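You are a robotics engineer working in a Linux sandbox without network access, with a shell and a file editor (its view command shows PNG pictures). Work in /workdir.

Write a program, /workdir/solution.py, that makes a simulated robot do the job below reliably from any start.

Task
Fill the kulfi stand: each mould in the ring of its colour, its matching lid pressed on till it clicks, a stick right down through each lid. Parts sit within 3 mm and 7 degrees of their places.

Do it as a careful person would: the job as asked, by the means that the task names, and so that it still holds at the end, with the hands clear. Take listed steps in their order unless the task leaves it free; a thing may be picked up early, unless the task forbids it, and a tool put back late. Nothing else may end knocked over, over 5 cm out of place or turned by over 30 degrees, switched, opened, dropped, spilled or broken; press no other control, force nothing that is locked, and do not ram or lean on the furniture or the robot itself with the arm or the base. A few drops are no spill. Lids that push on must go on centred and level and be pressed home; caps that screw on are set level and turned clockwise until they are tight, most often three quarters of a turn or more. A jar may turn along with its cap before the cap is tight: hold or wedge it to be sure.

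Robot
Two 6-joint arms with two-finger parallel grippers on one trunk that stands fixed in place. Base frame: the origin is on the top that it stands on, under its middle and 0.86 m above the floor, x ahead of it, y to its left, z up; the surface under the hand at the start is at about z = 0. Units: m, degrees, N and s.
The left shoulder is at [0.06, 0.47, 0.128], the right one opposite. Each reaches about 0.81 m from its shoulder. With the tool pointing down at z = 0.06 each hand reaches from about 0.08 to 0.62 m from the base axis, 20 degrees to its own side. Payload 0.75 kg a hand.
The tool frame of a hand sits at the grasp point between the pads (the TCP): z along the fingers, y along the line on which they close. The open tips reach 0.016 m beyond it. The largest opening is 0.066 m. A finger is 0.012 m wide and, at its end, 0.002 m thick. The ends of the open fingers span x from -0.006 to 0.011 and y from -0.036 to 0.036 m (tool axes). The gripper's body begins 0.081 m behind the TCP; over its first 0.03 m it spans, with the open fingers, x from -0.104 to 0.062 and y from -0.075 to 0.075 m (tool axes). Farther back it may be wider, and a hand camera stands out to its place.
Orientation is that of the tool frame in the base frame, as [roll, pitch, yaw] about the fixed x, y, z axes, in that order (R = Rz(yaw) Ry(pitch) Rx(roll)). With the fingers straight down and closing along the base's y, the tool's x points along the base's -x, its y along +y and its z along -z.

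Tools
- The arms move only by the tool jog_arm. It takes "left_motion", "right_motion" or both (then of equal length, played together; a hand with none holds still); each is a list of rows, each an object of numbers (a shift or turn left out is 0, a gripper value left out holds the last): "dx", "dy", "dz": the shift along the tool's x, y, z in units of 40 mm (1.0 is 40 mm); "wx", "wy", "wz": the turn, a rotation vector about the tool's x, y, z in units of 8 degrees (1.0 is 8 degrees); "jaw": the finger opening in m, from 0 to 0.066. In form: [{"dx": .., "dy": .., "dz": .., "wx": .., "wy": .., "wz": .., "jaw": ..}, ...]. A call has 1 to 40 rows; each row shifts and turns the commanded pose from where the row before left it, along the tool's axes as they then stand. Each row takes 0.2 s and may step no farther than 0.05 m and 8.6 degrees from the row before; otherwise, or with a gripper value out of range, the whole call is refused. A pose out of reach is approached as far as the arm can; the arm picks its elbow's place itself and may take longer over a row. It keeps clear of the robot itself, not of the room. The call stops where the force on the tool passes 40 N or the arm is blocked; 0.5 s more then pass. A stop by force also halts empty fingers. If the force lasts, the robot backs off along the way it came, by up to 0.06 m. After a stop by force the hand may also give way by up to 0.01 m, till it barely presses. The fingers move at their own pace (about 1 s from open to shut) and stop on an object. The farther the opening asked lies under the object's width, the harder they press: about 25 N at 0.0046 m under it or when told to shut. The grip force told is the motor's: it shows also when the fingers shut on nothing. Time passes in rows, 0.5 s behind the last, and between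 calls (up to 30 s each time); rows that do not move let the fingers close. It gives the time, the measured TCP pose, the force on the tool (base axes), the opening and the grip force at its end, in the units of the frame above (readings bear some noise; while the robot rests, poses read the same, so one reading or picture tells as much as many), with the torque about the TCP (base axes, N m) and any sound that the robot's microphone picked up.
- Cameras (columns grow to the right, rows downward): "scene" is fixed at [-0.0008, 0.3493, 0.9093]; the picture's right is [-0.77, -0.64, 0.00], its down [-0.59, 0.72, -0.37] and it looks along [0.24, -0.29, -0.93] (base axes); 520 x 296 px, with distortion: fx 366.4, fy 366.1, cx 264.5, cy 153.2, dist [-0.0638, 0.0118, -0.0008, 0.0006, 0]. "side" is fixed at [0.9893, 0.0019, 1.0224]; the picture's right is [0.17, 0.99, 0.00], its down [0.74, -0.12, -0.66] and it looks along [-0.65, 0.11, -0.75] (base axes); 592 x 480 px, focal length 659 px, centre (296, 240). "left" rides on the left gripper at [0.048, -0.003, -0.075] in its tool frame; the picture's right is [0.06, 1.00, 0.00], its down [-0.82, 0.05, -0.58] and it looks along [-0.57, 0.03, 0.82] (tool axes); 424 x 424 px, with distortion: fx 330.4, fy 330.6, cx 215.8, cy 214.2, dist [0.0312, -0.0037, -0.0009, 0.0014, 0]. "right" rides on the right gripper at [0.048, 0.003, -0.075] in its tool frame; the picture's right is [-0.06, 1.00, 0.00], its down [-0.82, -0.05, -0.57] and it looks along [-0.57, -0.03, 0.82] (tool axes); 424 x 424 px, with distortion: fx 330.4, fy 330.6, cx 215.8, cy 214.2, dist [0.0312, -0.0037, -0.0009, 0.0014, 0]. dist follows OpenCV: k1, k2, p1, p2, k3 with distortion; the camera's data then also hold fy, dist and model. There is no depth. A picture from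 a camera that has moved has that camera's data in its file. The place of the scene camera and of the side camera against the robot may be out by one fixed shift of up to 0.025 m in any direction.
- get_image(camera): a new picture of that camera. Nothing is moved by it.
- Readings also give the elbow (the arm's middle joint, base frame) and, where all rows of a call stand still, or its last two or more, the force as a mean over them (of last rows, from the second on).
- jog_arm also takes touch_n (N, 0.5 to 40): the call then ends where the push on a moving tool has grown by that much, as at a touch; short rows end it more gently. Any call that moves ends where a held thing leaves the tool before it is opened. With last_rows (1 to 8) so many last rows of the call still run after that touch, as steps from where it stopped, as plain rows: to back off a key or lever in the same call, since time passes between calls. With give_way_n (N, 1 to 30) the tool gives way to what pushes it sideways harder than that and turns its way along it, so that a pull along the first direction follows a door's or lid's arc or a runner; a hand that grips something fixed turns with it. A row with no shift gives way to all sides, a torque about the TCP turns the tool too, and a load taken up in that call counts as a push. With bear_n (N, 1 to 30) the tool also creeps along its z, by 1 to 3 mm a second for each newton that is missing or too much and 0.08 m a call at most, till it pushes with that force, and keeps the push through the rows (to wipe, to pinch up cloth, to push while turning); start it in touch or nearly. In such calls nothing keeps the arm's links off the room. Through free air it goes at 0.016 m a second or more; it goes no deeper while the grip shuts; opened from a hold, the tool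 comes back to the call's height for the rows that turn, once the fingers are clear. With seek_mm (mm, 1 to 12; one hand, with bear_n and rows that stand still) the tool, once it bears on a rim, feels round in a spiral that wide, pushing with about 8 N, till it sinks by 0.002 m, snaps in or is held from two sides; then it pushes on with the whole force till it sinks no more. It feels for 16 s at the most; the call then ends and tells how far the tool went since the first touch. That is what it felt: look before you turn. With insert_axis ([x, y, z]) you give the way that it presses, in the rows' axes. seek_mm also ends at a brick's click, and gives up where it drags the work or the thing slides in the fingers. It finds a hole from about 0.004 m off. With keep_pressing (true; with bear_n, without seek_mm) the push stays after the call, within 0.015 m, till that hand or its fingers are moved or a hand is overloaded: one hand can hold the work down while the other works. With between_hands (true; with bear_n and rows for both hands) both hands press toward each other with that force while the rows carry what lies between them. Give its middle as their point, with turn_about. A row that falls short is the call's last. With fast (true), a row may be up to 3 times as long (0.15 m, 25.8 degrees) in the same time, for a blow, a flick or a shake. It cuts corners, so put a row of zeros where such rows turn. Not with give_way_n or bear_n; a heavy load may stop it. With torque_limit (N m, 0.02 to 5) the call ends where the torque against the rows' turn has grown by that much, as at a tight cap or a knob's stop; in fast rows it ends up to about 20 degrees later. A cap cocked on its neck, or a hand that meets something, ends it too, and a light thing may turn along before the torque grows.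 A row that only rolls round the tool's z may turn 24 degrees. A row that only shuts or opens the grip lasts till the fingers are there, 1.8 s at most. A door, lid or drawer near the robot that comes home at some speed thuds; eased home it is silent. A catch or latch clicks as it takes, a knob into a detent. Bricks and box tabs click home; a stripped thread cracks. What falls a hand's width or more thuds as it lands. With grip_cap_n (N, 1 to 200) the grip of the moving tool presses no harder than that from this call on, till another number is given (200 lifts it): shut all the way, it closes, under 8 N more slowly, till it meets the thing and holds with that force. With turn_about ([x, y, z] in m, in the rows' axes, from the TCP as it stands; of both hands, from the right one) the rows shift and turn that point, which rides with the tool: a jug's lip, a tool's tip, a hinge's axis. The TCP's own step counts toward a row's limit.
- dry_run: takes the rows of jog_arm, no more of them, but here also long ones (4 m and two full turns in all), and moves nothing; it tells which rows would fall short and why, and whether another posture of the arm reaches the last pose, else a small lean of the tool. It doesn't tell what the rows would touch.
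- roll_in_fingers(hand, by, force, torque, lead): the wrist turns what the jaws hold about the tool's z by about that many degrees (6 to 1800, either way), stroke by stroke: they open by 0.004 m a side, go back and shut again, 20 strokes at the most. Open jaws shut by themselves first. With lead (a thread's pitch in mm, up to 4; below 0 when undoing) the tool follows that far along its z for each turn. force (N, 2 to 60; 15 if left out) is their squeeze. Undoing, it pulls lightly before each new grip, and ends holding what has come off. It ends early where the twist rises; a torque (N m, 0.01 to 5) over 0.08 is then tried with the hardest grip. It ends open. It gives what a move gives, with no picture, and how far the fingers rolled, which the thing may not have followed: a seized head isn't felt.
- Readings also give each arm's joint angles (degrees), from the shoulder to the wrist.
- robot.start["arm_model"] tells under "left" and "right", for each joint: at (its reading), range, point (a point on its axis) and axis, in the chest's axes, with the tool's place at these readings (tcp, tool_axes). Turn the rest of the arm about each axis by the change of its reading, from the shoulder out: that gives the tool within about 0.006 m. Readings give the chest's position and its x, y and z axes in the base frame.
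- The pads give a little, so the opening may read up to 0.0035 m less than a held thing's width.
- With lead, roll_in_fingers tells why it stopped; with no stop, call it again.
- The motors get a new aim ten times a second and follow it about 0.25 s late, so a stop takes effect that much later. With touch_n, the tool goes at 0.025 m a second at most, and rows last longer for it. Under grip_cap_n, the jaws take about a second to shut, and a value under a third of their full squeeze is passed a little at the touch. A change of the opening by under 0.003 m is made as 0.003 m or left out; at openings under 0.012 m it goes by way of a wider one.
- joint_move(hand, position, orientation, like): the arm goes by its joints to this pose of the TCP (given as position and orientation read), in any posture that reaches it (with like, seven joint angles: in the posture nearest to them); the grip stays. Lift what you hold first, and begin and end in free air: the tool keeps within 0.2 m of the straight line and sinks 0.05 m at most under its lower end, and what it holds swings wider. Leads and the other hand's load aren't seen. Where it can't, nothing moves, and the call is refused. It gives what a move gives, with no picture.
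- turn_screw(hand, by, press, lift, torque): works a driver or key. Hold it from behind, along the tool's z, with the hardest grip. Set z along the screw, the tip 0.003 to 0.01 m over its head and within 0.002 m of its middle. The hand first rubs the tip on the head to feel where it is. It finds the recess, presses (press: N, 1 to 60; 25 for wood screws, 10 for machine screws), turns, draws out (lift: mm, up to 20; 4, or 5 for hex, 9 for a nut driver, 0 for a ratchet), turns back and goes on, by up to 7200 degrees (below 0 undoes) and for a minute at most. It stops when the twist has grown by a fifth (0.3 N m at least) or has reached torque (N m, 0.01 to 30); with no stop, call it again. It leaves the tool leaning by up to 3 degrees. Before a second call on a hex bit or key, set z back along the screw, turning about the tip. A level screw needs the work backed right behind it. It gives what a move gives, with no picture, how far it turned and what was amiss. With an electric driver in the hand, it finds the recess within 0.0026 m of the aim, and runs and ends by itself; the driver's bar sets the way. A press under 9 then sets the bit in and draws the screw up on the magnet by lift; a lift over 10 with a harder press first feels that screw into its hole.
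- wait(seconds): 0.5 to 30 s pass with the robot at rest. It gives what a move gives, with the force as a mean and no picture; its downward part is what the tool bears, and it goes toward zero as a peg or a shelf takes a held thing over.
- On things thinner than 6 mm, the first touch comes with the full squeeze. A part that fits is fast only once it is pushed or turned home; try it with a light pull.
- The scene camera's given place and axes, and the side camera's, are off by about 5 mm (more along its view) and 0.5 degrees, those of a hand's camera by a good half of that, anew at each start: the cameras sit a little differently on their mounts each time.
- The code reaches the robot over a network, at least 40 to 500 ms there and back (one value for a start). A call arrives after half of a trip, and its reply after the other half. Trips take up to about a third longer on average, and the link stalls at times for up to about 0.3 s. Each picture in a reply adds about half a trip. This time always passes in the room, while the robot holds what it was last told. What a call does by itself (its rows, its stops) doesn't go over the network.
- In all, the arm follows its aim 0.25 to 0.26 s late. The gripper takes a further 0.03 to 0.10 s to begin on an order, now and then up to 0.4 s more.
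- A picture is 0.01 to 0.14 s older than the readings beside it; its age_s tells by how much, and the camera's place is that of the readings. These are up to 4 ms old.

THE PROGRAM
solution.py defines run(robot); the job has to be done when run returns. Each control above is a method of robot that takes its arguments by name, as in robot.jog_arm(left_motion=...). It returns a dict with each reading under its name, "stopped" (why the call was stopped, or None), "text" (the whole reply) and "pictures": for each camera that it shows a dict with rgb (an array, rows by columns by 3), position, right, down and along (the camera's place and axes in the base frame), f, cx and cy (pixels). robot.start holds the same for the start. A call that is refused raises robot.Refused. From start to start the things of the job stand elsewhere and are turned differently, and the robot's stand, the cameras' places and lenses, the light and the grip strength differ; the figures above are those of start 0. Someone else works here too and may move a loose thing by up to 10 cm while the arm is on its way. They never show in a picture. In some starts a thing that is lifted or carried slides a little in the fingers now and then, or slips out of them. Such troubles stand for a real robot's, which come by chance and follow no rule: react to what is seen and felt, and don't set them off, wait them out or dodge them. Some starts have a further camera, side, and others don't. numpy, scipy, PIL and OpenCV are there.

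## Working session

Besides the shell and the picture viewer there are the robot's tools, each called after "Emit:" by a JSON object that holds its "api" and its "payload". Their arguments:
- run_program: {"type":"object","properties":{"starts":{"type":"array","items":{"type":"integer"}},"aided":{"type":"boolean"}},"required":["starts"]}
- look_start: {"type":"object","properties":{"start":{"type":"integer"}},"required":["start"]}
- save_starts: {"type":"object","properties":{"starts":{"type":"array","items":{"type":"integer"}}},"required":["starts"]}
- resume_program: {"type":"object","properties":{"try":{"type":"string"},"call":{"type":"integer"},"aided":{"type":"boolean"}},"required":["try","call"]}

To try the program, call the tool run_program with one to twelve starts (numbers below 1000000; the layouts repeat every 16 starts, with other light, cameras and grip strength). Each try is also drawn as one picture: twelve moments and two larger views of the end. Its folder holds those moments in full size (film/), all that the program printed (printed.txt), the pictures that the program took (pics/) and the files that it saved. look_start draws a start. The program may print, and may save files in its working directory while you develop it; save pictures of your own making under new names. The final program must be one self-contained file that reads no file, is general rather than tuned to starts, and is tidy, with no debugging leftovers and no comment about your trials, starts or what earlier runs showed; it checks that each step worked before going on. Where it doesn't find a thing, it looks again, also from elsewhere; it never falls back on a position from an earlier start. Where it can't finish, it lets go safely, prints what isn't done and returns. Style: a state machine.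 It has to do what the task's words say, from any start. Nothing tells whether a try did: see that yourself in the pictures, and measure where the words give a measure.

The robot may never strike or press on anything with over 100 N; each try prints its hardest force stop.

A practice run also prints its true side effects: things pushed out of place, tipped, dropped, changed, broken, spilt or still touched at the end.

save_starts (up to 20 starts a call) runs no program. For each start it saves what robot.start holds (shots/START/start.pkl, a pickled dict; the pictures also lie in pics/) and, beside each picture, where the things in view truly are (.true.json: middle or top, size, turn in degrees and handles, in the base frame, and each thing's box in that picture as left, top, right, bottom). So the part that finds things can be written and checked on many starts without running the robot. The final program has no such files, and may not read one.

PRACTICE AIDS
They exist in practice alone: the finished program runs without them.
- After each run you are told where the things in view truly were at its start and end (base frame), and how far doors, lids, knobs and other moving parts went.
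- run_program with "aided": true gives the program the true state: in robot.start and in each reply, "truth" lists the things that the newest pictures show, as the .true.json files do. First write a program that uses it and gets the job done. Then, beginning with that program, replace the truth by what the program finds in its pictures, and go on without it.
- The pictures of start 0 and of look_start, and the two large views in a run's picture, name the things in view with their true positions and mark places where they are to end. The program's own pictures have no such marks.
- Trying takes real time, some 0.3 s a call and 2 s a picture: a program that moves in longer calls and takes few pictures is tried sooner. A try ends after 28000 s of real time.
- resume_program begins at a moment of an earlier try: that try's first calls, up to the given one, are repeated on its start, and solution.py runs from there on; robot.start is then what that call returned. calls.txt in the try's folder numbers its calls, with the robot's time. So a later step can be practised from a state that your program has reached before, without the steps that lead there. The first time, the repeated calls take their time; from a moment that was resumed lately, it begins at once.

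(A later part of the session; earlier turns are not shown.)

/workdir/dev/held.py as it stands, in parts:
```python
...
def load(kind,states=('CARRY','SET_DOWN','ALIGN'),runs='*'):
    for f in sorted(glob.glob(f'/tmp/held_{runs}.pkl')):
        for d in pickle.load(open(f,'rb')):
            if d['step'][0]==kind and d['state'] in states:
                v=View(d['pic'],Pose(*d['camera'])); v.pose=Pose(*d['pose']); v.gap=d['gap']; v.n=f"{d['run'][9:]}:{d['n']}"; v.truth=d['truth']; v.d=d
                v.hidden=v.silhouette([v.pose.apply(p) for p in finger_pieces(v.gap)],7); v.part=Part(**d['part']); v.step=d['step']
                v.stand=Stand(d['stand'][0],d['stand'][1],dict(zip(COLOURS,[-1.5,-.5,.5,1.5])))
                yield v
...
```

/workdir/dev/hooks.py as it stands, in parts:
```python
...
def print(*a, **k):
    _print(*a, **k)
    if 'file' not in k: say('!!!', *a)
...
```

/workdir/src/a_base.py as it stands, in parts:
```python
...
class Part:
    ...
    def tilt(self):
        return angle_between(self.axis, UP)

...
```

View /tmp/m.png

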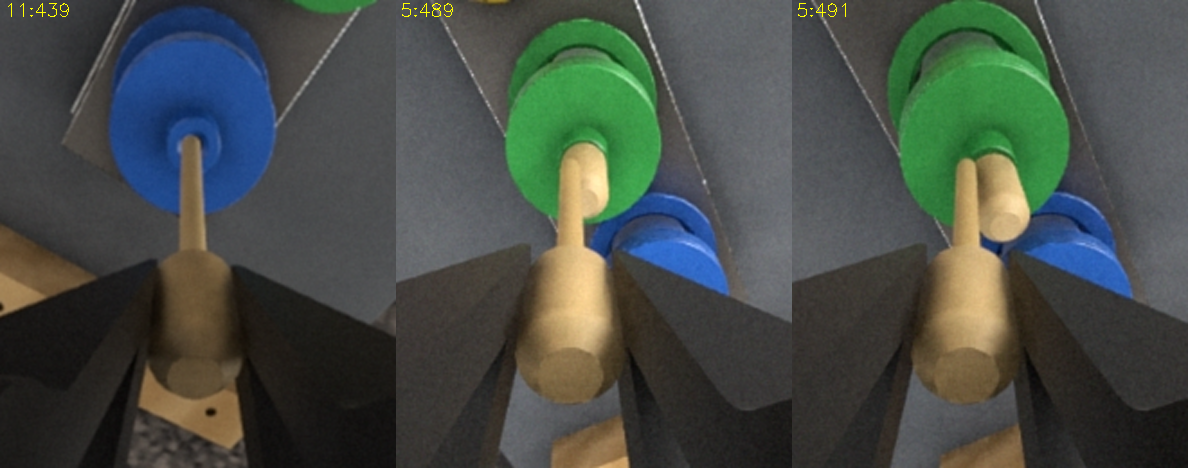

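```bash
cd /workdir/dev; FRESH=1 python3 t_held.py stick | cut -c1-100 | tail -9; cd ..; awk '$1>=449 && $1<=478' runs/013_start5/log.txt | grep -v ' mv \|loose' | awk '!(/fit/ && seen[$1]++)' | cut -c1-170; grep "'lid', 'blue'" runs/013_start1/log.txt | awk '{print $1,$3,$6}' | tr '\n' ';'; echo; grep -B3 'no longer' runs/013_start4/log.txt | cut -c1-170
```

```text
11:453 CAR blu err [ 2.4 -1.1 -3.5] tilt 1.0/1 lean -4 seen 0.53 q 0.99 n3 0.2s
11:458 CAR blu err [ 2.5 -0.8 -2.6] tilt 0.8/1 lean -3 seen 0.53 q 0.96 n3 0.1s
5:489 NONE 1.0 2
5:491 NONE 0.9487179487179487 2
7:404 CAR blu err [ 1.3 -3.7  0.1] tilt 12.9/20 lean -22 seen 0.51 q 0.94 n3 0.1s
7:417 CAR blu err [ 3.5 -7.8 -7.6] tilt 7.6/28 lean -26 seen 0.33 q 0.79 n27 0.8s
7:419 NONE 0.7101449275362319 22
115 median [ 1.1  -0.7  -1.07] mad [1.02 0.78 1.44]
tool frame: mid err [-1.12 -0.48 -1.07] [1.12 0.67 1.44]
449  655     fit stick mid [324.6 165.5 166.9] ax [-0.   0.2 57.3] moved [-0.1  0.1  0.4] seen 0.51 q 1.00 | err [0.7 0.4 2.9] tilt 0/1
451  657     centred: miss [-0.1  0.5 86. ]
453  661     lowered: left 0.4 point [327.4 167.5  98. ]
453  661     centred: miss [ 0.5  0.5 71.9]
455  668     lowered: left 2.7 point [328.8 166.1  28.7]
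457  671 CHECK ('stick', 'green') 1
459  674     fit stick mid [325.4 165.7  84.3] ax [-3.7 -4.2 57. ] moved [-1.5 -1.3  4.3] seen 1.00 q 1.00 | err [0.4 1.5 2.3] tilt 6/6
459  674 SURVEY ('stick', 'green') 1
477  710   seated [('mould', 'red'), ('mould', 'yellow'), ('mould', 'green'), ('mould', 'blue'), ('lid', 'red'), ('lid', 'yellow'), ('lid', 'green'), ('lid', 'blue'), ('s
477  710 APPROACH ('stick', 'green') 2
202 APPROACH 1;206 TAKE 1;212 CARRY 1;215 SET_DOWN 1;226 CHECK 1;228 SURVEY 1;246 APPROACH 2;249 TAKE 2;254 CARRY 2;256 SET_DOWN 2;259 RECOVER 2;260 CARRY 3;262 SET_DOWN 3;272 RECOVER 3;273 CARRY 4;275 SET_DOWN 4;288 CHECK 4;290 SURVEY 4;308 APPROACH 5;311 TAKE 5;316 CARRY 5;318 SET_DOWN 5;332 CHECK 5;334 SURVEY 5;352 APPROACH 6;355 TAKE 6;360 CARRY 6;362 SET_DOWN 6;366 RECOVER 6;368 SURVEY 7;386 seated ('mould',;528 seated ('mould',;
280  457 TAKE ('lid', 'blue') 1
281  459      mv 5 [451.2 288.   66.6] hd -158 ln 0 lead [-1.8  1.1 -3.6] F [0.8 0.2 1.3] gap 66.0 q 
282  459     still False [100.   0.   0.]
282  459 !!! grip: the blue lid is no longer there
```

```bash
cd /workdir; grep -A4 "CHECK ('lid', 'blue')\|CHECK ('mould', 'blue')" runs/013_start1/log.txt | grep fit | cut -c1-170; grep "loose blue lid" runs/013_start4/log.txt | cut -c1-120; cat > dev/t_end.py <<'P'
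"""Final truth of each run: offsets (mm) from the ideal seat and tilt."""
import sys,pickle,glob,numpy as np
C=('blue','green','yellow','red')
for pat in sys.argv[1:]:
  for d in sorted(glob.glob(f'/workdir/runs/{pat}*'),key=lambda d:int(d.split('start')[1])):
    log=pickle.load(open(d+'/log.pkl','rb')); T={}; sticks=[]
    y0=[round(t['centre'][1]+.224,2) for n,k,r in log[:30] for t in r.get('truth',[]) if t['name']=='kulfi stick']
    if not y0: continue
    y0=y0[0]
    for n,k,r in log[-24:]:
        for t in r.get('truth',[]):
            if t['name']=='kulfi stick':
                i=round((t['centre'][1]-y0)/.068+1.5)
                if 0<=i<4 and abs(t['centre'][0]-.32)<.02: T[C[i]+' stick']=t
            else: T[t['name']]=t
    out=[]
    for i,c in enumerate(C):
        s=[]
        for name,z in ((f'{c} kulfi mould',.055),(f'{c} mould lid',.095),(f'{c} stick',.08)):
            t=T.get(name)
            if t is None: s.append('-'); continue
            e=(np.array(t['centre'])-[.32,y0+.068*(i-1.5),z])*1000; s.append('%.0f/%+.0f/%d'%(np.hypot(*e[:2]),e[2],t['tilt']))
        out.append(c[0]+' '+' '.join(s))
    print(d.split('_')[-1],' | '.join(out))
P
python3 dev/t_end.py 013
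```

```text
109  187     fit blue mould mid [309.3  90.1  57. ] ax [-2.1  4.4 57.1] moved [-0.2  1.4  2. ] seen 0.51 q 1.00 | err [-1.5  0.4  0. ] tilt 5/7
228  368     fit blue lid mid [309.5  88.7  96.5] ax [-0.1 -0.  57.3] moved [ 1.5 -4.3 -1.4] seen 0.45 q 1.00 | err [-2.3 -0.   0.5] tilt 0/0
290  459     fit blue lid mid [309.6  89.4  97.9] ax [-0.3 -0.4 57.3] moved [ 1.7 -3.5 -0. ] seen 0.66 q 1.00 | err [-2.2  0.7  1.9] tilt 1/0
334  528     fit blue lid mid [310.   89.9  97.8] ax [ 0.1  0.2 57.3] moved [ 2.1 -3.1 -0.1] seen 0.67 q 0.96 | err [-1.8  0.2  1.8] tilt 0/0
 19   43   loose blue lid mid [454.  290.9  21.6] ax [ 0.1  0.1 57.3] | err [-0.4  1.   1.6] tilt 0/0
303  510   loose blue lid mid [424.7 215.4  20.5] ax [ 0.3 -0.3 57.3] | err [0.3 0.5 0.5] tilt 0/0
start0 b 1/+0/0 1/+0/0 5/+81/2 | g 1/+0/0 1/+0/0 1/+0/0 | y 81/-29/85 212/-77/16 - | r 0/+0/0 0/+0/0 0/+0/0
start1 b 1/+0/0 1/+1/0 - | g 0/+0/0 0/+0/0 0/+0/0 | y 1/+0/0 1/+0/0 1/+0/0 | r 1/+0/0 1/+0/0 0/+0/0
start3 b 149/-29/85 269/-75/0 - | g 0/+0/0 0/+0/0 1/+0/0 | y 17/+18/73 226/-75/0 - | r 1/+0/0 1/+0/0 0/+0/0
start4 b 1/+0/0 1/+0/0 9/+69/7 | g 0/+0/0 0/+0/0 1/+0/0 | y 0/+0/0 0/+0/0 0/+0/0 | r 1/+0/0 1/+0/0 1/+0/0
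start5 b 1/+0/0 1/+0/0 - | g 0/+0/0 0/+0/0 - | y 0/+0/0 0/+0/0 0/+0/0 | r 0/+0/0 0/+0/0 0/+0/0
start7 b 2/+2/14 11/+1/14 2/+81/22 | g 1/+0/0 1/+0/0 1/+0/0 | y 0/+0/0 0/+0/0 1/+0/0 | r 64/-8/33 118/-75/0 -
start8 b 1/+2/13 298/-75/0 - | g 0/+0/0 0/+0/0 1/+0/0 | y 24/+18/85 215/-75/0 - | r 1/+0/0 1/+0/0 -
start11 b 0/+0/0 0/+0/0 0/+0/0 | g 1/+0/0 1/+0/0 1/+0/0 | y 1/+0/0 1/+0/0 1/+0/0 | r 1/+0/0 1/+0/0 -
```

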